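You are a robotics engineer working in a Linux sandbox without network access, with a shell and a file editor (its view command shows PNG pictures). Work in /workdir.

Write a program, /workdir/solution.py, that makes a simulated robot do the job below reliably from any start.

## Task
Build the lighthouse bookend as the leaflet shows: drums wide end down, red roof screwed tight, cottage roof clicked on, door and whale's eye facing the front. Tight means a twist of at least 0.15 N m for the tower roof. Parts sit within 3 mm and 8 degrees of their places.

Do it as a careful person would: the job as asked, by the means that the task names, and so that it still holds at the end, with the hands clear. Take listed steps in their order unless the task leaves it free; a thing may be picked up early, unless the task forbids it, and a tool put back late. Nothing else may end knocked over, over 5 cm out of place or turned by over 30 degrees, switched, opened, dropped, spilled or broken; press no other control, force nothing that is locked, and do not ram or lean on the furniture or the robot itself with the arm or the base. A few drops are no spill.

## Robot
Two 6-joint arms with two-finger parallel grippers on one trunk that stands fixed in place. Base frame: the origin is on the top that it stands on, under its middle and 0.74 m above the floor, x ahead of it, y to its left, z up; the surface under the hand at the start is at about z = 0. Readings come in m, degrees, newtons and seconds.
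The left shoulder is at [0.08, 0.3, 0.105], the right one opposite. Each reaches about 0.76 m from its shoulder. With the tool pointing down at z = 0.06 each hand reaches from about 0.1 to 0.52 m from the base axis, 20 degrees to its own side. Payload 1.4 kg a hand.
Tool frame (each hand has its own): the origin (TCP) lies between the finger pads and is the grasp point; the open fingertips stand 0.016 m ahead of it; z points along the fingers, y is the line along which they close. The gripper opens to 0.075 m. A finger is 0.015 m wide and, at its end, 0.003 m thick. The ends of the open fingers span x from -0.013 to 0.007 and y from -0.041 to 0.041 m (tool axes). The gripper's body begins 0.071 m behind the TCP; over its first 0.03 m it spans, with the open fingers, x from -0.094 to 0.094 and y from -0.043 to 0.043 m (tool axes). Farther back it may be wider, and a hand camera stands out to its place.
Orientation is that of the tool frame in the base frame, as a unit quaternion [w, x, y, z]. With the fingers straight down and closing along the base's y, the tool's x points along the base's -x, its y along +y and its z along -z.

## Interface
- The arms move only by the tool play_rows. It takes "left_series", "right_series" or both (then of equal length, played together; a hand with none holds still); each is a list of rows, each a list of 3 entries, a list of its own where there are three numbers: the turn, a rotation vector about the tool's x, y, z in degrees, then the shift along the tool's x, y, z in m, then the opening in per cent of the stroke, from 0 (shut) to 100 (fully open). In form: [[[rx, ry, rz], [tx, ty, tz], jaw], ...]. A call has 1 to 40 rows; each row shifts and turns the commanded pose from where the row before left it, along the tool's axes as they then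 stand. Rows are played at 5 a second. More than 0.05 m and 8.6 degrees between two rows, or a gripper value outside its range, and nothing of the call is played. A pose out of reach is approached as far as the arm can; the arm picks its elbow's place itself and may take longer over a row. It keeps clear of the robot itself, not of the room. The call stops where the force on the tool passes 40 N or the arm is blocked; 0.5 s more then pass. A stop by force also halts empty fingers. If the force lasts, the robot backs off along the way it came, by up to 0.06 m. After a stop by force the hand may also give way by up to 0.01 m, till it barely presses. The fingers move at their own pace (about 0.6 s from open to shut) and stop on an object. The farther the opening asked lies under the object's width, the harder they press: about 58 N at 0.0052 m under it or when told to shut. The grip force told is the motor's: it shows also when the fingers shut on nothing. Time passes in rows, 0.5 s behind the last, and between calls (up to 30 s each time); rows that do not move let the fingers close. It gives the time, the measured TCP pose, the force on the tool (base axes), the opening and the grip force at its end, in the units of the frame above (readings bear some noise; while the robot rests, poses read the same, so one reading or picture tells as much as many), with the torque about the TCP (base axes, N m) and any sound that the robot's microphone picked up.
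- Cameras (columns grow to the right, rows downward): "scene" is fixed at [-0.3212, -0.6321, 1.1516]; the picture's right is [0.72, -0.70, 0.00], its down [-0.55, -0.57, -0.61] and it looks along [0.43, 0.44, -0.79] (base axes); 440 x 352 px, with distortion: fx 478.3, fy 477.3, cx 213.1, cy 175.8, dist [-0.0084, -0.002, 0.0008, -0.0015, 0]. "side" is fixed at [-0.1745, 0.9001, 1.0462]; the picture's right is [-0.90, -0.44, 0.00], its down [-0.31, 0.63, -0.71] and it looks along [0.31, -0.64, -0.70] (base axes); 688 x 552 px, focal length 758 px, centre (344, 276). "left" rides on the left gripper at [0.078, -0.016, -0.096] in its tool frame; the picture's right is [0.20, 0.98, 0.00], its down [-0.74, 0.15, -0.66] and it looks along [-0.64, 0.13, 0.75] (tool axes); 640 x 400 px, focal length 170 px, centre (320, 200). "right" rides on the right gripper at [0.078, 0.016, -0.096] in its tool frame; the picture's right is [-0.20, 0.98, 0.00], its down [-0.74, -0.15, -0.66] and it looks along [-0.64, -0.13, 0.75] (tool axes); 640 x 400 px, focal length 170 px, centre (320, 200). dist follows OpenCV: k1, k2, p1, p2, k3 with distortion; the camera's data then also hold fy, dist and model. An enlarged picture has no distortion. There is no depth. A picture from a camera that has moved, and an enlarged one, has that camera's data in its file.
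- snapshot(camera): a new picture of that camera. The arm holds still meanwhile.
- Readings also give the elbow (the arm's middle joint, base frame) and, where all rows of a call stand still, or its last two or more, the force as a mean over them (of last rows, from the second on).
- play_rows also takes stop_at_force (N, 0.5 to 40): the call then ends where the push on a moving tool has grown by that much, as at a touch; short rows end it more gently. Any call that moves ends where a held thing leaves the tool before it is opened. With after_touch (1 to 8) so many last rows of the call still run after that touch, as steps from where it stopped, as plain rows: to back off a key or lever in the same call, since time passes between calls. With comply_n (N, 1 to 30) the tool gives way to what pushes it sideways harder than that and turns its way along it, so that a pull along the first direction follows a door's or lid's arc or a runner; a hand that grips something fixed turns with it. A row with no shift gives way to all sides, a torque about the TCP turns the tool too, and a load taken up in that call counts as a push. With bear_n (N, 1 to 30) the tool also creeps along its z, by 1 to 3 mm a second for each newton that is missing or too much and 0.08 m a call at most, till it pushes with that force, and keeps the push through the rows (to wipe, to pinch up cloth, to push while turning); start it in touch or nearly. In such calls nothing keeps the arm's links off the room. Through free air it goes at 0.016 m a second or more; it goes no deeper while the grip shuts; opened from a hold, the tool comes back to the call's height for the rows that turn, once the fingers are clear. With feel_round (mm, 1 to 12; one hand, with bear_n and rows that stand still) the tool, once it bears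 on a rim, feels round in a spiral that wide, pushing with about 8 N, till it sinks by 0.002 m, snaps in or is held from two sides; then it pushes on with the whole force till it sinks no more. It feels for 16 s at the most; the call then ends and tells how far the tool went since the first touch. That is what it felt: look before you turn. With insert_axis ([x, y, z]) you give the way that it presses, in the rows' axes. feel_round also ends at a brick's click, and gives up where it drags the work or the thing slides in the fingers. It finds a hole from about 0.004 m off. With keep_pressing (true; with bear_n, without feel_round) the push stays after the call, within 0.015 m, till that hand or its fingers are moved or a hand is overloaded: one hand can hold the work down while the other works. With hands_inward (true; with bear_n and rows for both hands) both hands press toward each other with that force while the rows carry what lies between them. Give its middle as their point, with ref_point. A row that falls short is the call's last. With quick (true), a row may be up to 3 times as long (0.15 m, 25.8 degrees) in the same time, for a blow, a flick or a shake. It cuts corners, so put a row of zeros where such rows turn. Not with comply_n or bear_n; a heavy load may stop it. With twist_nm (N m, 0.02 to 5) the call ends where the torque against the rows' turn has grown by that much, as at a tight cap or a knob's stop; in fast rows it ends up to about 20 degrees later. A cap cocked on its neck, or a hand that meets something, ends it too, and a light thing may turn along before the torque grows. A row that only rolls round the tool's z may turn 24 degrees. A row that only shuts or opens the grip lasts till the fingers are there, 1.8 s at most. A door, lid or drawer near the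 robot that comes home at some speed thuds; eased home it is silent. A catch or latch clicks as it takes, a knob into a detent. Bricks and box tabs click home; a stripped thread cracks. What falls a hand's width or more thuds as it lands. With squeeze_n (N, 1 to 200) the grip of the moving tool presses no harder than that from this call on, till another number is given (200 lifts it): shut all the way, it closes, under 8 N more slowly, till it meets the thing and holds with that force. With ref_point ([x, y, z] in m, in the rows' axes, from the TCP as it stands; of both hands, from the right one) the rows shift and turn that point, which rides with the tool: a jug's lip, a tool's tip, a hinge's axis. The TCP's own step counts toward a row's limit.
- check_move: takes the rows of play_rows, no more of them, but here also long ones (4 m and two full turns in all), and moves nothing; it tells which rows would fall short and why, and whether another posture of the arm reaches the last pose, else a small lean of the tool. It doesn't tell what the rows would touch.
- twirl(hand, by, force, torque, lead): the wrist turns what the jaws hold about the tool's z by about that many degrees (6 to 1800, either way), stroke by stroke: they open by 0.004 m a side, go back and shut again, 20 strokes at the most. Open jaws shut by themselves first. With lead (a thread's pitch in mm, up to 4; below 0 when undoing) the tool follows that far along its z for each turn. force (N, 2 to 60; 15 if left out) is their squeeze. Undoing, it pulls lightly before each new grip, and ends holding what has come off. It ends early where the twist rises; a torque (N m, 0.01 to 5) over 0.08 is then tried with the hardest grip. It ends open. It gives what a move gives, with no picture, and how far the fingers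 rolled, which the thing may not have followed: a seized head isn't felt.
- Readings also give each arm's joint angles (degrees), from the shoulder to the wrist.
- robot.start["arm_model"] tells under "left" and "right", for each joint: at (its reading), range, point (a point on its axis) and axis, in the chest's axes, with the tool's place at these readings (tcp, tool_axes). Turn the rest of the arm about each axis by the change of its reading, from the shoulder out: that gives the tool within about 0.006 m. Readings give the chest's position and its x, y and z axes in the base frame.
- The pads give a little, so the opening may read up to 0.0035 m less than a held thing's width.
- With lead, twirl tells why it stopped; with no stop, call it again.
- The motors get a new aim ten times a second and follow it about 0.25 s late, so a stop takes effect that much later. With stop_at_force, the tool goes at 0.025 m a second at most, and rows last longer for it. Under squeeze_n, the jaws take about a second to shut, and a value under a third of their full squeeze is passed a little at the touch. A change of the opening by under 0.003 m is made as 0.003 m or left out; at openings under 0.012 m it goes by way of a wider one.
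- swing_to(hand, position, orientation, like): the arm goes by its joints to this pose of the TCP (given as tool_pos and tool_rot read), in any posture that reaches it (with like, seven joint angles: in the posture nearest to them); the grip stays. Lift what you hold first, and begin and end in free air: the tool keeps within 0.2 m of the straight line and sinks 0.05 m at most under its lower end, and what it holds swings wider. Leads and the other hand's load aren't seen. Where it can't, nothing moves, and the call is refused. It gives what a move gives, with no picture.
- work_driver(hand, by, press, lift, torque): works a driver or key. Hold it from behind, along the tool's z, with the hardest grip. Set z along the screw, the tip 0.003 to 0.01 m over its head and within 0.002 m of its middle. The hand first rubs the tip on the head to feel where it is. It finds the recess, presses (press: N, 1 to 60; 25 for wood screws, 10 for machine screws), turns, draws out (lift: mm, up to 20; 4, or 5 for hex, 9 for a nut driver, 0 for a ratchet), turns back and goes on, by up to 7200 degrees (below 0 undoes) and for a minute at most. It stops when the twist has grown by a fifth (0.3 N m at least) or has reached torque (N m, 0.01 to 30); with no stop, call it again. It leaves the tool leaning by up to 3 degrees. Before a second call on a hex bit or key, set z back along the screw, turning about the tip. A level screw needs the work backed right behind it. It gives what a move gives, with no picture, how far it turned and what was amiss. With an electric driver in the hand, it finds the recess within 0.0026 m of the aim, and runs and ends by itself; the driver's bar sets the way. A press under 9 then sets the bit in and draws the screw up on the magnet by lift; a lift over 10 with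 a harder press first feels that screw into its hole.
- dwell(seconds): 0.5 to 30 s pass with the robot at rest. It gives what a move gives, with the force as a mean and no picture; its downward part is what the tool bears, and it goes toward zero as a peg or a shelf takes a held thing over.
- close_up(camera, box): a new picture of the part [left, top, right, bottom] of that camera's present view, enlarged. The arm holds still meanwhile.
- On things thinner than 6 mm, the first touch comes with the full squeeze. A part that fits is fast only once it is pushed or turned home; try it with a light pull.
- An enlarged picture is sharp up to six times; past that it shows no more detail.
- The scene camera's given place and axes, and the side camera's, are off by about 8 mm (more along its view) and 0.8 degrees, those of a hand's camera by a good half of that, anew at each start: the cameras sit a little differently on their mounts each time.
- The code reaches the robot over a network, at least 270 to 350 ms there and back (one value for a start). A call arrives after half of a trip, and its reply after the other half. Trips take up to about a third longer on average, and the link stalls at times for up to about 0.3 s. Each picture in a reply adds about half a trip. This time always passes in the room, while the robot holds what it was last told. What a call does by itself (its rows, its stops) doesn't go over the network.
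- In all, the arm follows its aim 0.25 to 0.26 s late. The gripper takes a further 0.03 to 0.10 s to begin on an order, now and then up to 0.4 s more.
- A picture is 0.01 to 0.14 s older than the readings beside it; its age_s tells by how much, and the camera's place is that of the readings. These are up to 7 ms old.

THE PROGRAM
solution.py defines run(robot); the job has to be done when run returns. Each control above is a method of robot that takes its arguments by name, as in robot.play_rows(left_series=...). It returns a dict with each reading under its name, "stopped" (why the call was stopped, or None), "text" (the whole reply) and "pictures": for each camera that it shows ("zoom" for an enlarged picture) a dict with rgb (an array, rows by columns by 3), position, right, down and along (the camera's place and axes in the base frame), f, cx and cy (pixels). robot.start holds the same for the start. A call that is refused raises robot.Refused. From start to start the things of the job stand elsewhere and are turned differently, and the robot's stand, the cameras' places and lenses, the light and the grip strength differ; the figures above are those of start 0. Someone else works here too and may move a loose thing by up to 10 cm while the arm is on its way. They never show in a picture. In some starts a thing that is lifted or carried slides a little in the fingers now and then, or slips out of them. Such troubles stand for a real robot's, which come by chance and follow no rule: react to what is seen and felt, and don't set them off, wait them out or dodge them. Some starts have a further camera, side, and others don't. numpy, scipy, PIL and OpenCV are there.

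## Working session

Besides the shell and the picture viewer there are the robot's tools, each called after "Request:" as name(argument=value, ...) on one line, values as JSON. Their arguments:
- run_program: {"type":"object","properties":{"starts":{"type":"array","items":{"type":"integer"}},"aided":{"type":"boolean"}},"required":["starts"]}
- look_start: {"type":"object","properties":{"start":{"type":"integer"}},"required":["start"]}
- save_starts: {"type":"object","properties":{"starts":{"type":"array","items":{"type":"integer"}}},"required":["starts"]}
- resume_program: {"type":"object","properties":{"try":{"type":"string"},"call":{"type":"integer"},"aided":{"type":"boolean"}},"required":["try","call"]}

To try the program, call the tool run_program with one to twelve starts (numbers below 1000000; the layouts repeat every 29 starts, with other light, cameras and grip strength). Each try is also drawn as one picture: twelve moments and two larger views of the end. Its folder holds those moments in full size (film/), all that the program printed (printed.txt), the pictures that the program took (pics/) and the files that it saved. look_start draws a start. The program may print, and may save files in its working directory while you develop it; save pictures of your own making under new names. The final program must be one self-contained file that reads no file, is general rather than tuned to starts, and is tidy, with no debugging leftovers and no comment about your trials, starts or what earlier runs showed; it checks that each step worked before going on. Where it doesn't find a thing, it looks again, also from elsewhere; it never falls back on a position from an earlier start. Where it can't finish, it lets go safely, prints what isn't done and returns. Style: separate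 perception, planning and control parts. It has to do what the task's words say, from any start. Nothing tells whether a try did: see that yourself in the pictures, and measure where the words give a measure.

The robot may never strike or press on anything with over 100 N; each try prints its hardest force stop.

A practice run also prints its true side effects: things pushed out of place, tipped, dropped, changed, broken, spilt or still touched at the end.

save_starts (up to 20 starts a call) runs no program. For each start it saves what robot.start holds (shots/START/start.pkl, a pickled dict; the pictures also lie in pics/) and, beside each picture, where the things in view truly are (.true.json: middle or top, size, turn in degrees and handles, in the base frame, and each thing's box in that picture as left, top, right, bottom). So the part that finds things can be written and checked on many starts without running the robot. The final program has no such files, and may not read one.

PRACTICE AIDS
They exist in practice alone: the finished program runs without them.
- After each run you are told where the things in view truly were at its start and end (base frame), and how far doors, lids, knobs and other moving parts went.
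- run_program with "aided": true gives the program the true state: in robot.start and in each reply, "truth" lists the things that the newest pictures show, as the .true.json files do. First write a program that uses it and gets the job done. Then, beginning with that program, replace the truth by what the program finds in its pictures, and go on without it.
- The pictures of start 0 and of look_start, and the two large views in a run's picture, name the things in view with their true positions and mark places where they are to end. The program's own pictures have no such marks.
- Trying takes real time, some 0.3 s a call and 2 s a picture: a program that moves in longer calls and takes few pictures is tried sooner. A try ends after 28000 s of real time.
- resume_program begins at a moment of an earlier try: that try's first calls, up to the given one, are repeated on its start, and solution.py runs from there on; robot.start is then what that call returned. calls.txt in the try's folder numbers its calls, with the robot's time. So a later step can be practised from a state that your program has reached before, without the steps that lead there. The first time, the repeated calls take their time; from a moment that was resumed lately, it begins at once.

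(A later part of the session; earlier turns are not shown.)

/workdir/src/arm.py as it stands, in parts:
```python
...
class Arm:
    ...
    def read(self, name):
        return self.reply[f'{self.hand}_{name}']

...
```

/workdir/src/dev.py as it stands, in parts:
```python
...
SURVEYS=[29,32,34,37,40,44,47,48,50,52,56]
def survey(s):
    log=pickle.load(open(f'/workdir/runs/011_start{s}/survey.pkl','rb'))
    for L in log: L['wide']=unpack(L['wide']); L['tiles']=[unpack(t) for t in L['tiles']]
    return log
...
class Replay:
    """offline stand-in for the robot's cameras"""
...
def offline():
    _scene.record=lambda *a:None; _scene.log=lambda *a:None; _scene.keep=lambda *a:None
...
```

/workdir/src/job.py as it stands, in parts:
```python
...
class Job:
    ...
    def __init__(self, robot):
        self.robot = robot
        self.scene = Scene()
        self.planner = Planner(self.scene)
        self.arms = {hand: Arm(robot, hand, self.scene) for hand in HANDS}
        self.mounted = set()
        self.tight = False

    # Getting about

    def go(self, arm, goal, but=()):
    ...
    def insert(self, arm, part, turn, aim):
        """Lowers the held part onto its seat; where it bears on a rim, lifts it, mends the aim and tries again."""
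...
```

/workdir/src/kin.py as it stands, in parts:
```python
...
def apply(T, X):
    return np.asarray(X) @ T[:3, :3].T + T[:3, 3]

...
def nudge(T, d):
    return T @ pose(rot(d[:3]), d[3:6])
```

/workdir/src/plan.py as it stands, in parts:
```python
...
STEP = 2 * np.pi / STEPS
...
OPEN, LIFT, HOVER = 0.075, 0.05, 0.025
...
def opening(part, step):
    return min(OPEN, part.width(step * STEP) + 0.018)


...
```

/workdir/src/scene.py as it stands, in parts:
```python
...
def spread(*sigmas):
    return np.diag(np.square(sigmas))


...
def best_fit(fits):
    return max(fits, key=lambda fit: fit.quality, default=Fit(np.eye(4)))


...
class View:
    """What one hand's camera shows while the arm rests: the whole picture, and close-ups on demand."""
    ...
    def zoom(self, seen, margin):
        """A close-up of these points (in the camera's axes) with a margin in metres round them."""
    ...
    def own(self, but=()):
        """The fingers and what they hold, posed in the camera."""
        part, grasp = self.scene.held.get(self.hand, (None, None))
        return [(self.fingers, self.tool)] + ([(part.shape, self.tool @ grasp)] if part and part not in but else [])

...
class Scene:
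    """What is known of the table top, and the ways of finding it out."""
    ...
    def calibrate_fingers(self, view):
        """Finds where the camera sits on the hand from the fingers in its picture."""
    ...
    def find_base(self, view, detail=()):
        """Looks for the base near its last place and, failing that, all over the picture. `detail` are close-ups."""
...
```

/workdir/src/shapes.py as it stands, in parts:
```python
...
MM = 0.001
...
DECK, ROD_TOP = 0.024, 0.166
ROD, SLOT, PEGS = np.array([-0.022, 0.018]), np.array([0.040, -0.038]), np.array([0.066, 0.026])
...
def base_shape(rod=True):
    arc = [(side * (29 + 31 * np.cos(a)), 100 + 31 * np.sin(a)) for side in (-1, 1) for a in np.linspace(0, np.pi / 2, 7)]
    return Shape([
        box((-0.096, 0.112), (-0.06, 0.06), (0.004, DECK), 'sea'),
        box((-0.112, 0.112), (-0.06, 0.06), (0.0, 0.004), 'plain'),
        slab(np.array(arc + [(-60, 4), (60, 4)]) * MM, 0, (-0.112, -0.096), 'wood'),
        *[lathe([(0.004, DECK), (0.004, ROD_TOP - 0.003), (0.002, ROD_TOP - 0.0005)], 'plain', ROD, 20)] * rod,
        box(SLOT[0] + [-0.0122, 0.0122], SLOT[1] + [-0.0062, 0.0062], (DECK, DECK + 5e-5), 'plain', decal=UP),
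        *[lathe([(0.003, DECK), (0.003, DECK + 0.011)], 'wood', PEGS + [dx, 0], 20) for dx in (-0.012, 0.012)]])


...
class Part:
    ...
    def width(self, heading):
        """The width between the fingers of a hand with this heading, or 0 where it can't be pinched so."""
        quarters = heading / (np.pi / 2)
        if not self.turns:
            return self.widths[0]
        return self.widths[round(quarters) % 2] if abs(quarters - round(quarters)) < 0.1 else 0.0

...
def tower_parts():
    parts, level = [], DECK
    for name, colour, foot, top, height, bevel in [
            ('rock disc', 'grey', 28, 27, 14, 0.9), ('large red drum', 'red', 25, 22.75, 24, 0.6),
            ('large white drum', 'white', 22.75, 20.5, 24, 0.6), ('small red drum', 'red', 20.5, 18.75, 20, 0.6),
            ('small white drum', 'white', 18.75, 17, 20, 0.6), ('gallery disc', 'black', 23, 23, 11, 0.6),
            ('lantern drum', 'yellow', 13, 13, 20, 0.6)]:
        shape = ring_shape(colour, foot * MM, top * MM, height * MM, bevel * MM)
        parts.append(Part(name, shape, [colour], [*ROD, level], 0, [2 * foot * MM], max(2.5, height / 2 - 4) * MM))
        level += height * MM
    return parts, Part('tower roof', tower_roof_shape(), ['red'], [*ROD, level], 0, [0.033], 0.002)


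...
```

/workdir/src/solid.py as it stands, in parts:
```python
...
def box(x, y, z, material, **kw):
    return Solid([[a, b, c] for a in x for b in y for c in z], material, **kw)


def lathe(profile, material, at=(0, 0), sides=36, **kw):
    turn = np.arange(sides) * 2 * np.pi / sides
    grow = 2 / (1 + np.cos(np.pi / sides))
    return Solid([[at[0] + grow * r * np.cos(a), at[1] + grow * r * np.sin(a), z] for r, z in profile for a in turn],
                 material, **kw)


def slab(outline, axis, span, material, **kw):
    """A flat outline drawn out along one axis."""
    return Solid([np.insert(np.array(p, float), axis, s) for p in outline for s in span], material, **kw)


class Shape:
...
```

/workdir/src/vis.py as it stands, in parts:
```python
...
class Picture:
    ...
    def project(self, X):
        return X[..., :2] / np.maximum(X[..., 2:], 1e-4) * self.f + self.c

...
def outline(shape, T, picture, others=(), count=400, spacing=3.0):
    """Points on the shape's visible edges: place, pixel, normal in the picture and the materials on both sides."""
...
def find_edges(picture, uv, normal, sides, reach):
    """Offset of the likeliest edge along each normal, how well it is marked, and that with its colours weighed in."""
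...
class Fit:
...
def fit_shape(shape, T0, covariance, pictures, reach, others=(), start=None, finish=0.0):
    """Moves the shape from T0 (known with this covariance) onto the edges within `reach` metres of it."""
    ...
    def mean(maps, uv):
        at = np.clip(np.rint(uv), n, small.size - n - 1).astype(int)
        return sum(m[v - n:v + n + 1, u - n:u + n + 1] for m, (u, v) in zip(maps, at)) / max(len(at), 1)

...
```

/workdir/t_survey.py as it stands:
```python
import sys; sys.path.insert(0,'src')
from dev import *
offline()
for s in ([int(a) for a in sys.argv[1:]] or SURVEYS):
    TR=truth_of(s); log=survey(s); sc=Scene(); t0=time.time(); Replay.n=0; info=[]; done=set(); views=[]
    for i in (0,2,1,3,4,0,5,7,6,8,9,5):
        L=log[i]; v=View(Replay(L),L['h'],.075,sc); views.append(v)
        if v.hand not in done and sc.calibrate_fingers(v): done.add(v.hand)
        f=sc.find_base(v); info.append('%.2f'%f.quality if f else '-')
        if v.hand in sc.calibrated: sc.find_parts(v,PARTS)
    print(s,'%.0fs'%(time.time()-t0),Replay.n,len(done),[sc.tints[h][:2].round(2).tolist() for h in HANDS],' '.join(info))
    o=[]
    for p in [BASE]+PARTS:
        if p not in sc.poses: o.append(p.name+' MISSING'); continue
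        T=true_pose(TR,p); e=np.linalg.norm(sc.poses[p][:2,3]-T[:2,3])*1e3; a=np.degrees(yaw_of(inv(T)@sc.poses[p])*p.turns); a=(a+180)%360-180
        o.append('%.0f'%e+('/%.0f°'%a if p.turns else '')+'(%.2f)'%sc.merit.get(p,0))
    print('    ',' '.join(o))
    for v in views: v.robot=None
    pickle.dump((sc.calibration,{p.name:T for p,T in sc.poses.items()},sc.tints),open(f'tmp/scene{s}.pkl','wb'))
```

View /workdir/tmp/b.png

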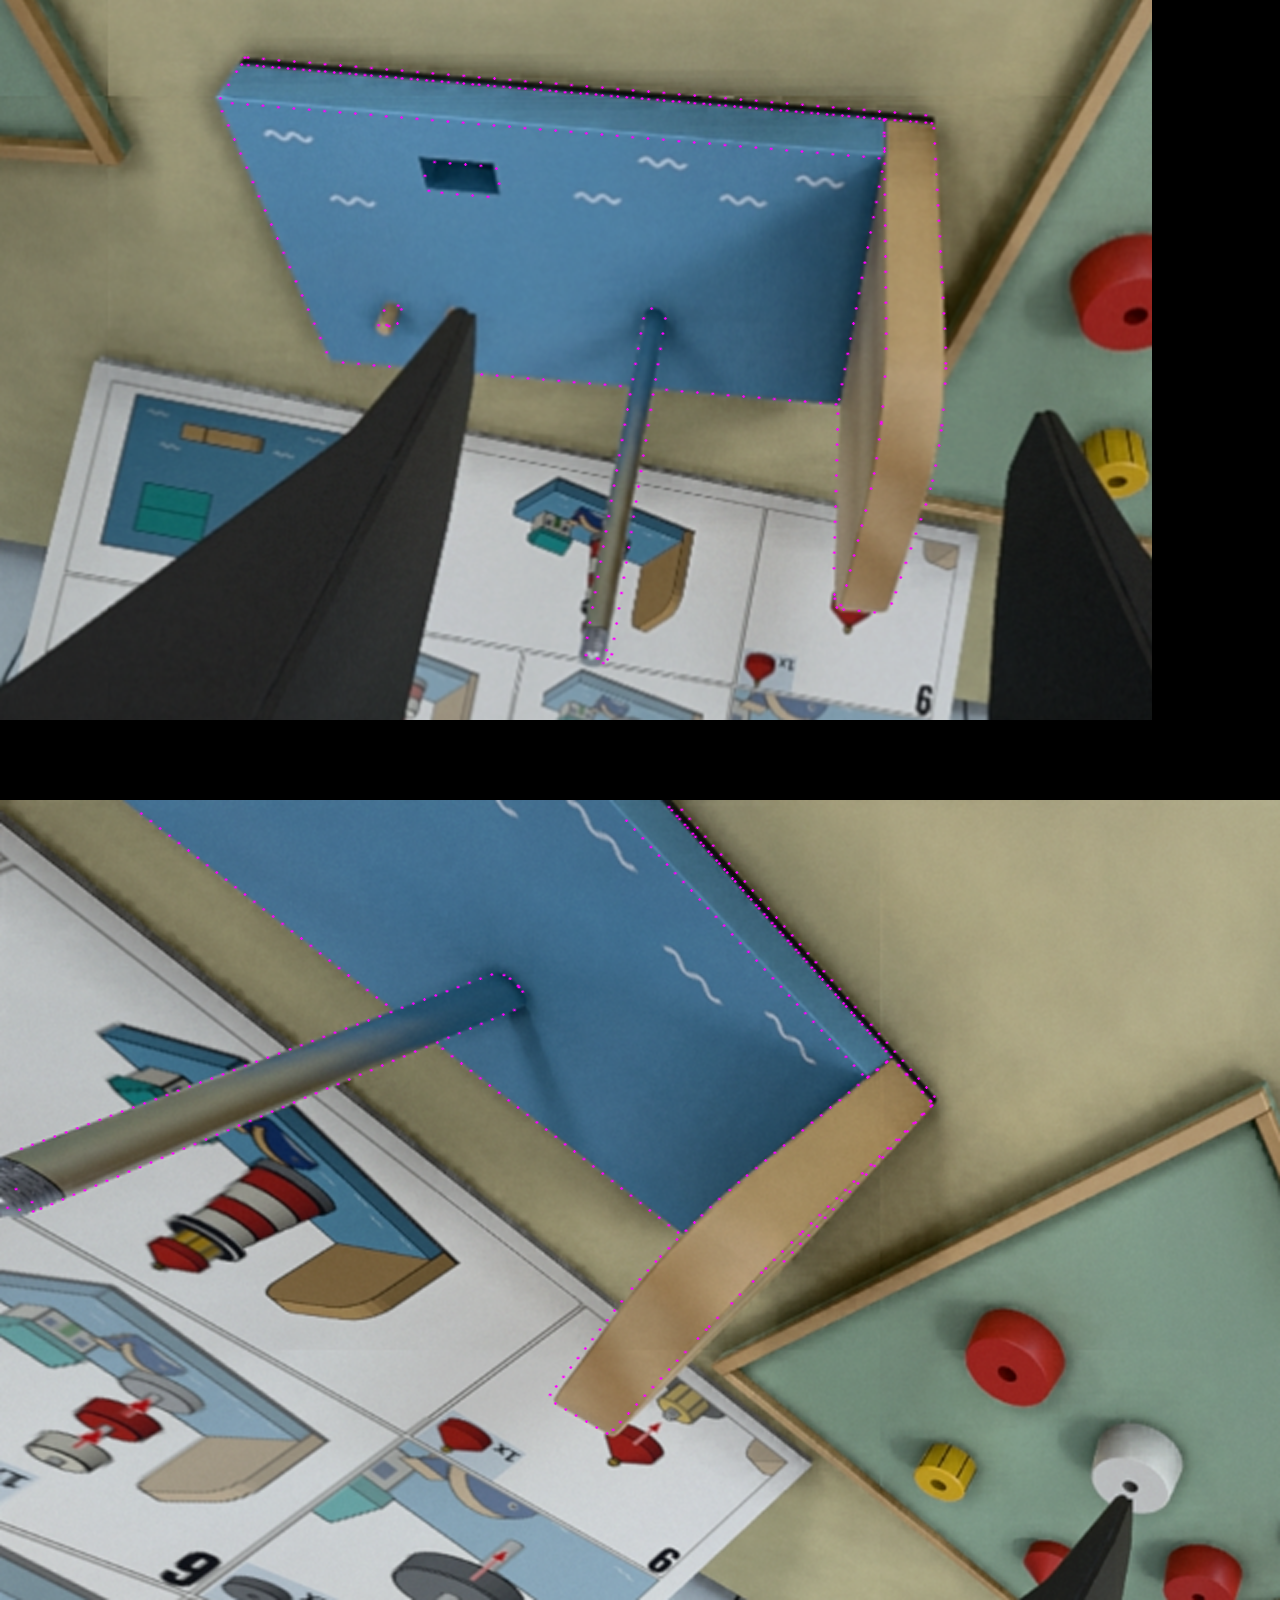

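```bash
cd /workdir && python - <<'E'
import json,glob,pickle,sys
sys.path.insert(0,'src')
for s in range(29):
    o=[]
    for h in ('left','right'):
        d=json.load(open(glob.glob(f'shots/{s}/pics/*_{h}.json')[0])); o.append({k:v for k,v in d.items() if k not in('position','right','down','along','camera','age_s')})
    t={x['name']:x for x in json.load(open(glob.glob(f'shots/{s}/pics/*scene.true.json')[0]))['things']}['bookend base']
    print(s,o if s<4 else [(x.get('f'),x.get('dist')) for x in o],t['size'],t['foot_top_z'])
L=pickle.load(open('runs/011_start32/survey.pkl','rb'))[0]; print({k:v for k,v in L['wide'].items() if k!='rgb'}); print({k:v for k,v in L['tiles'][0].items() if k!='rgb'})
E
```

```text
0 [{'f': 169.5, 'cx': 320.0, 'cy': 200.0}, {'f': 169.5, 'cx': 320.0, 'cy': 200.0}] [0.224, 0.12, 0.166] [0.0, 0.166]
1 [{'f': 169.5, 'cx': 320.0, 'cy': 200.0}, {'f': 169.5, 'cx': 320.0, 'cy': 200.0}] [0.224, 0.12, 0.166] [0.0, 0.166]
2 [{'f': 169.5, 'cx': 320.0, 'cy': 200.0}, {'f': 169.5, 'cx': 320.0, 'cy': 200.0}] [0.224, 0.12, 0.166] [0.0, 0.166]
3 [{'f': 169.5, 'cx': 320.0, 'cy': 200.0}, {'f': 169.5, 'cx': 320.0, 'cy': 200.0}] [0.224, 0.12, 0.166] [0.0, 0.166]
4 [(169.5, None), (169.5, None)] [0.224, 0.12, 0.166] [0.0, 0.166]
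5 [(169.5, None), (169.5, None)] [0.224, 0.12, 0.166] [0.0, 0.166]
6 [(169.5, None), (169.5, None)] [0.224, 0.12, 0.166] [0.0, 0.166]
7 [(169.5, None), (169.5, None)] [0.224, 0.12, 0.166] [0.0, 0.166]
8 [(169.5, None), (169.5, None)] [0.224, 0.12, 0.166] [0.0, 0.166]
9 [(169.5, None), (169.5, None)] [0.224, 0.12, 0.166] [0.0, 0.166]
10 [(169.5, None), (169.5, None)] [0.224, 0.12, 0.166] [0.0, 0.166]
11 [(169.5, None), (169.5, None)] [0.224, 0.12, 0.166] [0.0, 0.166]
12 [(169.5, None), (169.5, None)] [0.224, 0.12, 0.166] [0.0, 0.166]
13 [(169.5, None), (169.5, None)] [0.224, 0.12, 0.166] [0.0, 0.166]
14 [(169.5, None), (169.5, None)] [0.224, 0.12, 0.166] [0.0, 0.166]
15 [(169.5, None), (169.5, None)] [0.224, 0.12, 0.166] [0.0, 0.166]
16 [(169.5, None), (169.5, None)] [0.224, 0.12, 0.166] [0.0, 0.166]
17 [(169.5, None), (169.5, None)] [0.224, 0.12, 0.166] [0.0, 0.166]
18 [(169.5, None), (169.5, None)] [0.224, 0.12, 0.166] [0.0, 0.166]
19 [(169.5, None), (169.5, None)] [0.224, 0.12, 0.166] [0.0, 0.166]
20 [(169.5, None), (169.5, None)] [0.224, 0.12, 0.166] [0.0, 0.166]
21 [(169.5, None), (169.5, None)] [0.224, 0.12, 0.166] [0.0, 0.166]
22 [(169.5, None), (169.5, None)] [0.224, 0.12, 0.166] [0.0, 0.166]
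23 [(169.5, None), (169.5, None)] [0.224, 0.12, 0.166] [0.0, 0.166]
24 [(169.5, None), (169.5, None)] [0.224, 0.12, 0.166] [0.0, 0.166]
25 [(169.5, None), (169.5, None)] [0.224, 0.12, 0.166] [0.0, 0.166]
26 [(169.5, None), (169.5, None)] [0.224, 0.12, 0.166] [0.0, 0.166]
27 [(169.5, None), (169.5, None)] [0.224, 0.12, 0.166] [0.0, 0.166]
28 [(169.5, None), (169.5, None)] [0.224, 0.12, 0.166] [0.0, 0.166]
{'position': array([0.0916, 0.2367, 0.2871]), 'right': array([ 0.6194,  0.7816, -0.0736]), 'down': array([ 0.409 , -0.2412,  0.8801]), 'along': array([ 0.6701, -0.5753, -0.4691]), 'f': 169.5, 'cx': 320.0, 'cy': 200.0, 'age_s': 0.034}
{'position': array([0.0916, 0.2367, 0.2871]), 'right': array([ 0.6194,  0.7816, -0.0736]), 'down': array([ 0.409 , -0.2412,  0.8801]), 'along': array([ 0.6701, -0.5753, -0.4691]), 'f': 506.0, 'cx': 955.2, 'cy': 597.0, 'age_s': 0.033}
```

```bash
cd /workdir && cat > t_b3.py <<'E'
import sys; sys.path.insert(0,'src')
from dev import *
offline()
def sc_(S,V,mod=lambda p:p):
    t=0
    for pic,T,o in V:
        pic=mod(pic)
        f=fit_shape(S,T,spread(.03,.03,.03,.01,.01,.01),[pic],.0015,o)
        X,uv,n,sd=outline(S,f.T,pic,o,count=900,spacing=2)
        if len(X)<5: continue
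        off,mark,w=find_edges(pic,uv,n,sd,np.full(len(X),3.0)); t+=np.mean(np.exp(-off**2/2/.7**2)*(mark>.25))
    return t/len(V)
ALL=[]
for s in SURVEYS:
    log=survey(s); sc=Scene(); done=set(); V={'left':[],'right':[]}
    for i in (0,2,1,3,4,0,5,7,6,8,9,5):
        L=log[i]; v=View(Replay(L),L['h'],.075,sc)
        if v.hand not in done and sc.calibrate_fingers(v): done.add(v.hand)
        f=sc.find_base(v)
        if f:
            p=v.zoom(apply(f.T,BASE.shape.points),0.02); p=v.last
            g=best_fit(fit_shape(BASE.shape,f.T,spread(.05,.05,.05,.02,.02,.02),[p],r,v.own()) for r in (.001,.003,.008))
            V[v.hand].append((p,g.T,v.own()))
    for h in V:
        if not V[h]: continue
        def fs(k):
            def m(p): q=copy(p); q.f=p.f*k; return q
            return m
        print(s,h,len(V[h]),np.array([sc_(BASE.shape,V[h],fs(k)) for k in (.97,.98,.99,1,1.01,1.02,1.03)])*100,flush=True)
        ALL+=V[h][1:3]
pickle.dump(ALL,open('tmp/V2.pkl','wb'))
E
python t_b3.py
```

```text
29 left 4 [34.19 33.2  65.17 73.99 62.82 54.6  37.95]
29 right 4 [40.01 52.3  73.33 73.81 70.22 54.98 56.41]
32 left 5 [56.9  61.32 70.85 75.16 67.36 59.97 59.5 ]
32 right 4 [42.52 48.37 51.24 66.   51.18 48.06 41.36]
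34 left 3 [33.84 31.13 61.93 69.92 55.11 40.22 39.45]
34 right 5 [29.18 45.43 59.32 74.9  56.25 34.87 28.34]
37 left 6 [41.18 55.04 79.58 80.25 73.58 54.22 42.43]
37 right 2 [28.53 38.99 56.44 82.07 58.28 33.86 23.61]
40 left 5 [45.36 58.04 63.58 75.62 71.91 67.73 47.07]
40 right 3 [45.5  47.07 50.44 74.56 53.04 50.9  38.33]
44 left 5 [42.02 46.78 48.92 70.01 60.14 40.38 37.5 ]
44 right 5 [38.38 56.96 71.75 74.69 66.27 57.98 36.66]
47 left 6 [46.08 56.16 70.72 80.65 68.96 49.96 44.31]
47 right 3 [32.3  51.02 63.74 72.25 69.52 44.71 33.96]
48 left 3 [30.08 44.14 59.52 65.68 55.26 54.81 44.57]
48 right 5 [34.32 42.42 59.83 74.43 63.88 46.09 40.41]
50 left 5 [37.78 46.83 65.29 71.66 66.15 47.9  45.11]
50 right 4 [39.28 44.15 69.29 67.79 55.37 52.92 39.84]
52 left 5 [33.11 40.03 62.87 70.77 59.76 44.86 45.46]
52 right 5 [28.77 47.34 53.87 71.7  56.95 37.54 33.49]
56 left 6 [55.01 64.36 73.59 79.43 77.45 53.75 45.36]
56 right 2 [51.56 58.27 60.74 69.62 71.65 57.97 56.13]
```

```bash
cd /workdir && cat > cal_base4.py <<'E'
import sys; sys.path.insert(0,'src')
from dev import *
P=dict(deck=24,plate=4,foot=0,hx=112,hy=60,ux=96,uh=131,ur=31,uy=60,rt=166,rx=-22,ry=18,rr=4,sx=40,sy=-38,sa=12.2,sb=6.2,px=66,py=26,pd=12,ph=11,pr=3,pex=112,pey=60,uo=112)
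def mk(p):
    g={k:v*MM for k,v in p.items()}; D=g['deck']
    arc=[(s*(g['uy']-g['ur']+g['ur']*np.cos(a)),g['uh']-g['ur']+g['ur']*np.sin(a)) for s in(-1,1) for a in np.linspace(0,np.pi/2,7)]
    return Shape([box((-g['ux'],g['hx']),(-g['hy'],g['hy']),(g['plate'],D),'sea'),box((-.112,g['pex']),(-g['pey'],g['pey']),(g['foot'],g['plate']),'plain'),
      slab(arc+[(-g['uy'],g['plate']),(g['uy'],g['plate'])],0,(-g['uo'],-g['ux']),'wood'),
      lathe([(g['rr'],D),(g['rr'],g['rt']-.003),(.002,g['rt']-.0005)],'plain',(g['rx'],g['ry']),20),
      box((g['sx']-g['sa'],g['sx']+g['sa']),(g['sy']-g['sb'],g['sy']+g['sb']),(D,D+5e-5),'plain',decal=UP),
      *[lathe([(g['pr'],D),(g['pr'],D+g['ph'])],'wood',(g['px']+d*g['pd'],g['py']),20) for d in(-1,1)]])
def nearest(S,X,own):
    a,b=S.edges[:,:3],S.edges[:,3:6]; r=b-a
    t=np.clip(np.einsum('nek,ek->ne',X[:,None]-a,r)/(r*r).sum(1),0,1); Y=a+t[...,None]*r
    d=np.linalg.norm(Y-X[:,None],axis=2)
    if own is not None: d[own[:,None]!=S.owner]=9
    k=d.argmin(1); return Y[np.arange(len(X)),k],S.owner[k]
V=[]
for n in sys.argv[1].split(','): V+=pickle.load(open(f'tmp/{n}.pkl','rb'))
fixed=sys.argv[2].split(',')
K=[k for k in P if k not in fixed]
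for it in range(5):
    S=mk(P); SS=[mk({**P,k:P[k]+.02}) for k in K]; A=np.eye(len(K))/1.5**2; B=np.zeros(len(K)); sc=[]
    for i,(pic,T,o) in enumerate(V):
        f=best_fit(fit_shape(S,T,spread(.03,.03,.03,.01,.01,.01),[pic],r,o) for r in (.001,.003)); T=f.T; V[i]=(pic,T,o)
        X,uv,n,sd=outline(S,T,pic,o,count=500,spacing=2)
        if len(X)<50: continue
        off,mark,w=find_edges(pic,uv,n,sd,np.full(len(X),4.0)); sc.append([f.found,np.mean(np.exp(-off**2/2/.7**2)*(mark>.25))])
        own=nearest(S,X,None)[1]
        Jp=np.array([((pic.project(apply(T,nearest(s,X,own)[0]))-uv)*n).sum(1)/.02 for s in SS]).T
        Jt=np.array([((pic.project(apply(nudge(T,1e-5*e),X))-uv)*n).sum(1)/1e-5 for e in np.eye(6)]).T
        w=w/(1+(off/1.5)**2)**2/10
        Att=Jt.T@(Jt*w[:,None])+np.eye(6); Apt=Jp.T@(Jt*w[:,None])
        A+=Jp.T@(Jp*w[:,None])-Apt@np.linalg.solve(Att,Apt.T); B+=Jp.T@(w*off)-Apt@np.linalg.solve(Att,Jt.T@(w*off))
    d=np.linalg.solve(A,B)
    for k,x in zip(K,d): P[k]+=1.3*x
    print(len(sc),np.mean(sc,0)*100,' '.join('%s=%.1f'%(k,P[k]) for k in K),flush=True)
E
(python cal_base4.py V2 hx,hy,uo,foot > tmp/a.txt &  python cal_base4.py V hx,hy,uo,foot > tmp/b.txt; wait); cat tmp/a.txt tmp/b.txt
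```

```text
42 [84.9  73.58] deck=22.8 plate=4.4 ux=96.3 uh=129.5 ur=30.2 uy=60.0 rt=164.9 rx=-22.1 ry=18.0 rr=3.9 sx=40.0 sy=-38.1 sa=12.2 sb=6.1 px=66.2 py=26.1 pd=12.0 ph=11.3 pr=2.9 pex=111.8 pey=59.9
42 [92.2  81.05] deck=22.0 plate=4.3 ux=96.4 uh=128.5 ur=29.8 uy=59.9 rt=163.9 rx=-22.1 ry=18.1 rr=3.9 sx=40.0 sy=-38.1 sa=12.1 sb=6.1 px=66.1 py=26.1 pd=12.0 ph=11.4 pr=2.9 pex=111.7 pey=59.9
42 [93.28 84.14] deck=21.9 plate=4.3 ux=96.5 uh=128.4 ur=29.7 uy=59.9 rt=163.6 rx=-22.1 ry=18.0 rr=3.9 sx=39.9 sy=-38.1 sa=12.1 sb=6.1 px=66.1 py=26.1 pd=12.0 ph=11.5 pr=2.9 pex=111.6 pey=59.8
42 [93.46 84.3 ] deck=21.9 plate=4.3 ux=96.5 uh=128.3 ur=29.7 uy=59.9 rt=163.4 rx=-22.1 ry=18.0 rr=3.9 sx=40.0 sy=-38.1 sa=12.1 sb=6.1 px=66.1 py=26.1 pd=12.0 ph=11.5 pr=2.9 pex=111.6 pey=59.8
42 [93.57 84.36] deck=21.9 plate=4.3 ux=96.5 uh=128.3 ur=29.7 uy=59.9 rt=163.3 rx=-22.1 ry=18.0 rr=3.9 sx=39.9 sy=-38.1 sa=12.1 sb=6.1 px=66.1 py=26.1 pd=12.0 ph=11.5 pr=2.9 pex=111.6 pey=59.8
33 [92.63 82.56] deck=23.1 plate=4.5 ux=96.4 uh=130.4 ur=30.6 uy=60.0 rt=165.4 rx=-22.1 ry=18.2 rr=3.9 sx=40.2 sy=-38.0 sa=12.3 sb=6.2 px=66.4 py=26.3 pd=12.1 ph=11.2 pr=3.0 pex=112.0 pey=59.8
33 [96.86 88.03] deck=22.7 plate=4.5 ux=96.6 uh=129.4 ur=30.2 uy=59.9 rt=164.9 rx=-22.1 ry=18.1 rr=3.9 sx=40.1 sy=-38.0 sa=12.3 sb=6.2 px=66.3 py=26.3 pd=12.1 ph=11.2 pr=3.0 pex=111.9 pey=59.7
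33 [97.62 89.16] deck=22.5 plate=4.9 ux=96.7 uh=129.1 ur=30.1 uy=59.9 rt=164.6 rx=-22.2 ry=18.1 rr=3.9 sx=40.1 sy=-38.0 sa=12.3 sb=6.2 px=66.2 py=26.2 pd=12.1 ph=11.2 pr=3.0 pex=111.9 pey=59.4
33 [97.67 89.91] deck=22.4 plate=4.9 ux=96.7 uh=129.1 ur=30.0 uy=59.8 rt=164.4 rx=-22.2 ry=18.1 rr=3.9 sx=40.0 sy=-38.0 sa=12.3 sb=6.2 px=66.2 py=26.2 pd=12.1 ph=11.2 pr=3.0 pex=111.9 pey=59.4
33 [97.66 89.98] deck=22.4 plate=4.9 ux=96.8 uh=129.1 ur=30.0 uy=59.9 rt=164.2 rx=-22.2 ry=18.1 rr=3.9 sx=40.0 sy=-38.0 sa=12.3 sb=6.2 px=66.2 py=26.2 pd=12.1 ph=11.2 pr=3.0 pex=111.9 pey=59.4
```

```bash
cd /workdir && sed -i 's/P=dict(deck=24,plate=4,foot=0,hx=112,hy=60,ux=96,uh=131,ur=31/P=dict(deck=24,plate=6.3,foot=1,hx=112,hy=60,ux=96.5,uh=130.3,ur=30/; s/pex=112,pey=60,uo=112/pex=111,pey=59,uo=112/' cal_base4.py && (python cal_base4.py V2 hx,hy,deck > tmp/a.txt &  python cal_base4.py V hx,hy,deck > tmp/b.txt; wait); cat tmp/a.txt tmp/b.txt
```

```text
42 [92.16 81.62] plate=6.4 foot=1.3 ux=96.5 uh=130.4 ur=29.8 uy=59.9 rt=166.1 rx=-22.1 ry=18.0 rr=3.9 sx=40.0 sy=-38.1 sa=12.1 sb=6.1 px=66.1 py=26.1 pd=12.0 ph=11.4 pr=2.9 pex=110.7 pey=59.2 uo=112.0
42 [93.14 82.84] plate=6.5 foot=1.3 ux=96.5 uh=130.4 ur=29.6 uy=59.9 rt=166.1 rx=-22.1 ry=18.0 rr=3.9 sx=40.0 sy=-38.1 sa=12.1 sb=6.1 px=66.1 py=26.1 pd=12.0 ph=11.4 pr=2.9 pex=110.5 pey=59.2 uo=112.0
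42 [93.35 83.29] plate=6.4 foot=1.2 ux=96.5 uh=130.4 ur=29.7 uy=59.9 rt=166.1 rx=-22.1 ry=18.0 rr=3.9 sx=40.0 sy=-38.1 sa=12.1 sb=6.1 px=66.1 py=26.1 pd=12.0 ph=11.5 pr=2.9 pex=110.4 pey=59.2 uo=112.0
42 [93.26 83.22] plate=6.5 foot=1.2 ux=96.5 uh=130.4 ur=29.6 uy=59.9 rt=166.2 rx=-22.1 ry=18.0 rr=3.9 sx=40.0 sy=-38.1 sa=12.1 sb=6.1 px=66.1 py=26.1 pd=12.0 ph=11.4 pr=2.9 pex=110.4 pey=59.2 uo=112.0
42 [93.31 83.13] plate=6.5 foot=1.2 ux=96.6 uh=130.4 ur=29.6 uy=59.9 rt=166.3 rx=-22.1 ry=18.0 rr=3.9 sx=40.0 sy=-38.1 sa=12.1 sb=6.1 px=66.1 py=26.0 pd=12.0 ph=11.5 pr=2.9 pex=110.4 pey=59.2 uo=112.0
33 [96.77 87.4 ] plate=6.5 foot=1.7 ux=96.7 uh=130.8 ur=29.9 uy=59.8 rt=166.6 rx=-22.2 ry=18.1 rr=3.9 sx=40.0 sy=-38.0 sa=12.3 sb=6.2 px=66.2 py=26.2 pd=12.1 ph=11.2 pr=3.0 pex=111.6 pey=59.5 uo=112.0
33 [97.67 89.75] plate=6.5 foot=1.8 ux=96.7 uh=130.7 ur=30.0 uy=59.8 rt=166.7 rx=-22.2 ry=18.0 rr=3.9 sx=40.0 sy=-38.0 sa=12.3 sb=6.2 px=66.2 py=26.2 pd=12.1 ph=11.2 pr=3.0 pex=111.9 pey=59.5 uo=112.0
33 [97.26 89.78] plate=6.5 foot=1.8 ux=96.7 uh=130.8 ur=30.0 uy=59.8 rt=166.9 rx=-22.2 ry=18.0 rr=3.9 sx=40.1 sy=-38.0 sa=12.3 sb=6.2 px=66.3 py=26.2 pd=12.1 ph=11.2 pr=3.0 pex=111.9 pey=59.5 uo=112.0
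33 [96.91 89.83] plate=6.5 foot=1.9 ux=96.7 uh=130.8 ur=30.1 uy=59.9 rt=167.0 rx=-22.2 ry=18.0 rr=3.9 sx=40.0 sy=-38.0 sa=12.3 sb=6.2 px=66.2 py=26.2 pd=12.1 ph=11.2 pr=3.0 pex=112.0 pey=59.6 uo=112.0
33 [97.85 89.94] plate=6.5 foot=1.9 ux=96.7 uh=130.7 ur=30.1 uy=59.8 rt=167.1 rx=-22.2 ry=18.0 rr=3.9 sx=40.1 sy=-38.0 sa=12.3 sb=6.2 px=66.2 py=26.2 pd=12.1 ph=11.2 pr=3.0 pex=112.0 pey=59.6 uo=112.0
```

```bash
cd /workdir && python - <<'E'
s=open('src/shapes.py').read()
s=s.replace("arc = [(side * (29 + 31 * np.cos(a)), 100 + 31 * np.sin(a))","arc = [(side * (30 + 30 * np.cos(a)), 100.4 + 30 * np.sin(a))")
s=s.replace("box((-0.096, 0.112), (-0.06, 0.06), (0.004, DECK), 'sea')","box((-0.0965, 0.112), (-0.06, 0.06), (0.0064, DECK), 'sea')")
s=s.replace("box((-0.112, 0.112), (-0.06, 0.06), (0.0, 0.004), 'plain')","box((-0.1116, 0.1116), (-0.0596, 0.0596), (0.0018, 0.0064), 'plain')")
s=s.replace("[(-60, 4), (60, 4)]) * MM, 0, (-0.112, -0.096)","[(-60, 6.4), (60, 6.4)]) * MM, 0, (-0.112, -0.0965)")
s=s.replace("(0.003, DECK + 0.011)]","(0.003, DECK + 0.0113)]")
open('src/shapes.py','w').write(s)
E
(python t_survey.py 29 32 34 37 40 > tmp/a.txt & python t_survey.py 44 47 48 50 52 56 > tmp/b.txt; wait); cat tmp/a.txt tmp/b.txt
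```

```text
29 11s 59 2 [[0.12, -0.32], [0.1, -0.32]] 0.95 0.96 0.98 - - 0.96 0.97 0.97 0.98 - - 0.97
     6/1°(0.00) 8/0°(0.78) 14/-0°(0.55) 11/1°(0.76) 3(0.53) 5(0.66) 5(0.65) 5(0.61) 4(0.58) 7(0.50) 6(0.62) 6(0.67)
32 7s 54 2 [[0.02, -0.21], [0.01, -0.21]] 0.96 0.97 0.99 0.95 0.93 0.98 0.95 0.99 - 0.75 - 0.95
     23/2°(0.00) 6/2°(0.54) 7/3°(0.76) 7/5°(0.71) 21(0.65) 39(0.57) 34(0.62) 28(0.60) 38(0.51) 44(0.51) 31(0.53) 39(0.66)
34 7s 44 2 [[0.06, -0.31], [0.03, -0.26]] 0.95 0.99 0.89 0.83 - 0.93 0.95 1.00 0.79 0.77 - 0.95
     6/-2°(0.00) 27/-2°(0.47) 4/-2°(0.45) 19/-3°(0.51) 5(0.60) 20(0.67) 18(0.62) 17(0.68) 13(0.63) 16(0.58) 19(0.61) 21(0.69)
37 8s 45 2 [[0.07, -0.31], [0.07, -0.31]] 0.92 0.81 0.93 0.99 0.94 0.93 - 0.98 - 0.63 - 0.91
     5/-1°(0.00) 11/-2°(0.68) 10/-2°(0.73) 11/-2°(0.63) 1(0.70) 5(0.55) 3(0.60) 6(0.62) 4(0.55) 12(0.60) 6(0.61) 6(0.68)
40 6s 47 2 [[0.09, -0.31], [0.07, -0.29]] 0.97 0.95 0.98 0.99 - 0.94 0.93 0.96 - 0.72 - 0.94
     5/-1°(0.00) 9/-1°(0.64) 8/-2°(0.70) 8/-2°(0.57) 5(0.58) 6(0.57) 5(0.63) 0(0.67) 7(0.53) 5(0.58) 1(0.55) 3(0.71)
44 5s 37 2 [[0.08, -0.27], [0.07, -0.27]] 0.98 0.98 0.87 0.85 - 0.98 0.93 0.92 0.96 1.00 - 0.93
     1/1°(0.00) 16/-0°(0.50) 13/-0°(0.51) 6/2°(0.70) 3(0.59) 3(0.68) 2(0.63) 1(0.62) 3(0.65) 10(0.51) 1(0.67) 3(0.67)
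47 6s 44 2 [[0.12, -0.32], [0.11, -0.32]] 0.98 0.96 0.97 0.93 0.96 0.97 0.97 0.95 - 0.67 - 0.98
     12/-2°(0.00) 16/-2°(0.66) 11/-2°(0.75) 15/-4°(0.71) 23(0.52) 21(0.60) 18(0.58) 15(0.71) 19(0.50) 19(0.60) 19(0.63) 21(0.69)
48 11s 66 2 [[0.06, -0.27], [0.13, -0.3]] - - 0.80 - - 0.91 0.98 1.00 0.93 0.87 - 0.98
     100/0°(0.00) 10/-1°(0.69) 8/-0°(0.78) 7/-0°(0.73) 21(0.64) 20(0.66) 23(0.56) 24(0.63) 14(0.68) 20(0.59) 29(0.62) 27(0.65)
50 8s 45 2 [[0.08, -0.21], [0.04, -0.2]] 0.97 0.97 0.99 0.72 - 0.95 0.95 0.94 0.92 - - 0.96
     2/1°(0.00) 9/2°(0.79) 20/0°(0.48) 17/2°(0.54) 1(0.58) 5(0.59) 3(0.59) 1(0.62) 5(0.56) 8(0.68) 4(0.58) 5(0.67)
52 5s 35 2 [[0.05, -0.29], [0.08, -0.31]] 0.93 0.95 0.95 0.88 - 0.96 0.96 0.98 0.96 0.77 - 0.96
     4/-1°(0.00) 19/-2°(0.47) 12/-2°(0.65) 10/-3°(0.58) 3(0.63) 9(0.65) 8(0.55) 5(0.69) 7(0.58) 5(0.63) 8(0.58) 10(0.69)
56 5s 49 2 [[0.07, -0.29], [0.04, -0.26]] 0.96 0.98 0.97 0.90 0.96 0.90 0.99 - - 0.73 - 0.96
     2/-1°(0.00) 6/-1°(0.72) 5/-1°(0.71) 5/-1°(0.66) 2(0.65) 4(0.57) 3(0.64) 4(0.62) 4(0.54) 3(0.62) 5(0.53) 5(0.67)
```

```bash
cd /workdir && grep -n "0.0965" src/shapes.py
python - <<'E'
s=open('src/shapes.py').read()
s=s.replace("[*ROD, level], 0, [2 * foot * MM], max(2.5, height / 2 - 4) * MM))","[*ROD, level], 0, [(foot + top) * MM], max(2.5, height / 2 - 4) * MM))")
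open('src/shapes.py','w').write(s)
s=open('src/plan.py').read()
s=s.replace("return min(OPEN, part.width(step * STEP) + 0.018)","return min(OPEN, part.width(step * STEP) + 0.019)")
open('src/plan.py','w').write(s)
s=open('src/job.py').read()
s=s.replace("        self.tight = False\n\n","        self.tight = False\n        self.attempt = None\n\n",1)
open('src/job.py','w').write(s)
E
cat solution.py
```

```text
15:        box((-0.0965, 0.112), (-0.06, 0.06), (0.0064, DECK), 'sea'),
17:        slab(np.array(arc + [(-60, 6.4), (60, 6.4)]) * MM, 0, (-0.112, -0.0965), 'wood'),
import sys; sys.path.insert(0,'/workdir/src')
from job import *
```

Request:
run_program(starts=[12,0], aided=true)

```text
start 12: the program ran to its end; ended at 809 s after 620 calls; force stops 0; side effects: none; picture: runs/016_start12/film.png
truly, at the start (base frame, m): bookend base middle [0.358, 0.242, 0.083], turned 98.0 degrees; rock disc middle [0.21, 0.163, 0.007], turned -69.0 degrees; large red drum middle [0.272, 0.601, 0.018], turned -91.0 degrees; large white drum middle [0.252, 0.523, 0.018], turned 146.0 degrees; small red drum middle [0.268, 0.441, 0.016], turned -117.0 degrees; small white drum middle [0.182, 0.602, 0.016], turned -91.0 degrees; gallery disc middle [0.192, 0.437, 0.012], turned 49.0 degrees; lantern drum middle [0.361, 0.472, 0.016], turned -91.0 degrees; toy cottage middle [0.27, -0.001, 0.023], turned 123.0 degrees; toy whale middle [0.232, -0.124, 0.027], turned -99.0 degrees; tower roof middle [0.362, 0.558, 0.022], turned -91.0 degrees; cottage roof middle [0.359, -0.025, 0.017], turned -99.0 degrees; tower tray middle [0.272, 0.516, 0.006], turned -91.0 degrees; island tray middle [0.32, -0.079, 0.01], turned -99.0 degrees
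truly, at the end (base frame, m): bookend base middle [0.358, 0.241, 0.083], turned 98.0 degrees; rock disc middle [0.343, 0.217, 0.031], turned -75.0 degrees; large red drum middle [0.343, 0.217, 0.05], turned -171.0 degrees; large white drum middle [0.343, 0.217, 0.074], turned 7.0 degrees; small red drum middle [0.343, 0.217, 0.096], turned -124.0 degrees; small white drum middle [0.343, 0.217, 0.116], turned -142.0 degrees; gallery disc middle [0.343, 0.217, 0.131], turned -61.0 degrees; lantern drum middle [0.343, 0.217, 0.147], turned 173.0 degrees; toy cottage middle [0.323, 0.303, 0.041], turned 98.0 degrees; toy whale middle [0.389, 0.289, 0.031], turned 98.0 degrees; tower roof middle [0.343, 0.217, 0.172], turned 171.0 degrees; cottage roof middle [0.323, 0.303, 0.061], turned -82.0 degrees; tower tray middle [0.272, 0.516, 0.006], turned -91.0 degrees

start 0: the program ran to its end; ended at 255 s after 207 calls; force stops 0; side effects: none; picture: runs/016_start0/film.png
truly, at the start (base frame, m): bookend base middle [0.381, -0.058, 0.083], turned 99.0 degrees; rock disc middle [0.166, 0.26, 0.007], turned 73.0 degrees; large red drum middle [0.355, 0.315, 0.018], turned -90.0 degrees; large white drum middle [0.355, 0.23, 0.018], turned -90.0 degrees; small red drum middle [0.336, 0.129, 0.016], turned 65.0 degrees; small white drum middle [0.265, 0.315, 0.016], turned -90.0 degrees; gallery disc middle [0.371, 0.453, 0.006], turned 93.0 degrees; lantern drum middle [0.445, 0.187, 0.016], turned -90.0 degrees; toy cottage middle [0.258, -0.284, 0.023], turned -101.0 degrees; toy whale middle [0.234, -0.399, 0.027], turned -101.0 degrees; tower roof middle [0.445, 0.273, 0.022], turned -90.0 degrees; cottage roof middle [0.365, -0.306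, 0.017], turned -101.0 degrees; tower tray middle [0.355, 0.23, 0.006], turned -90.0 degrees; island tray middle [0.324, -0.359, 0.01], turned -101.0 degrees; lighthouse bookend leaflet middle [0.625, -0.048, 0.133], turned -91.0 degrees
truly, at the end (base frame, m): bookend base middle [0.383, -0.057, 0.083], turned 99.0 degrees; rock disc middle [0.166, 0.26, 0.007], turned 73.0 degrees; large red drum middle [0.355, 0.315, 0.018], turned -90.0 degrees; large white drum middle [0.355, 0.23, 0.018], turned -90.0 degrees; small red drum middle [0.336, 0.129, 0.016], turned 65.0 degrees; small white drum middle [0.265, 0.315, 0.016], turned -90.0 degrees; gallery disc middle [0.371, 0.453, 0.006], turned 93.0 degrees; lantern drum middle [0.445, 0.187, 0.016], turned -90.0 degrees; toy cottage middle [0.347, 0.004, 0.041], turned 99.0 degrees; toy whale middle [0.414, -0.01, 0.031], turned 99.0 degrees; tower roof middle [0.445, 0.273, 0.022], turned -90.0 degrees; cottage roof middle [0.347, 0.004, 0.062], turned -83.0 degrees; tower tray middle [0.355, 0.23, 0.006], turned -90.0 degrees; lighthouse bookend leaflet middle [0.625, -0.048, 0.133], turned -91.0 degrees; island tray middle [0.324, -0.359, 0.01], turned -101.0 degrees
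the rock disc cannot be reached
```

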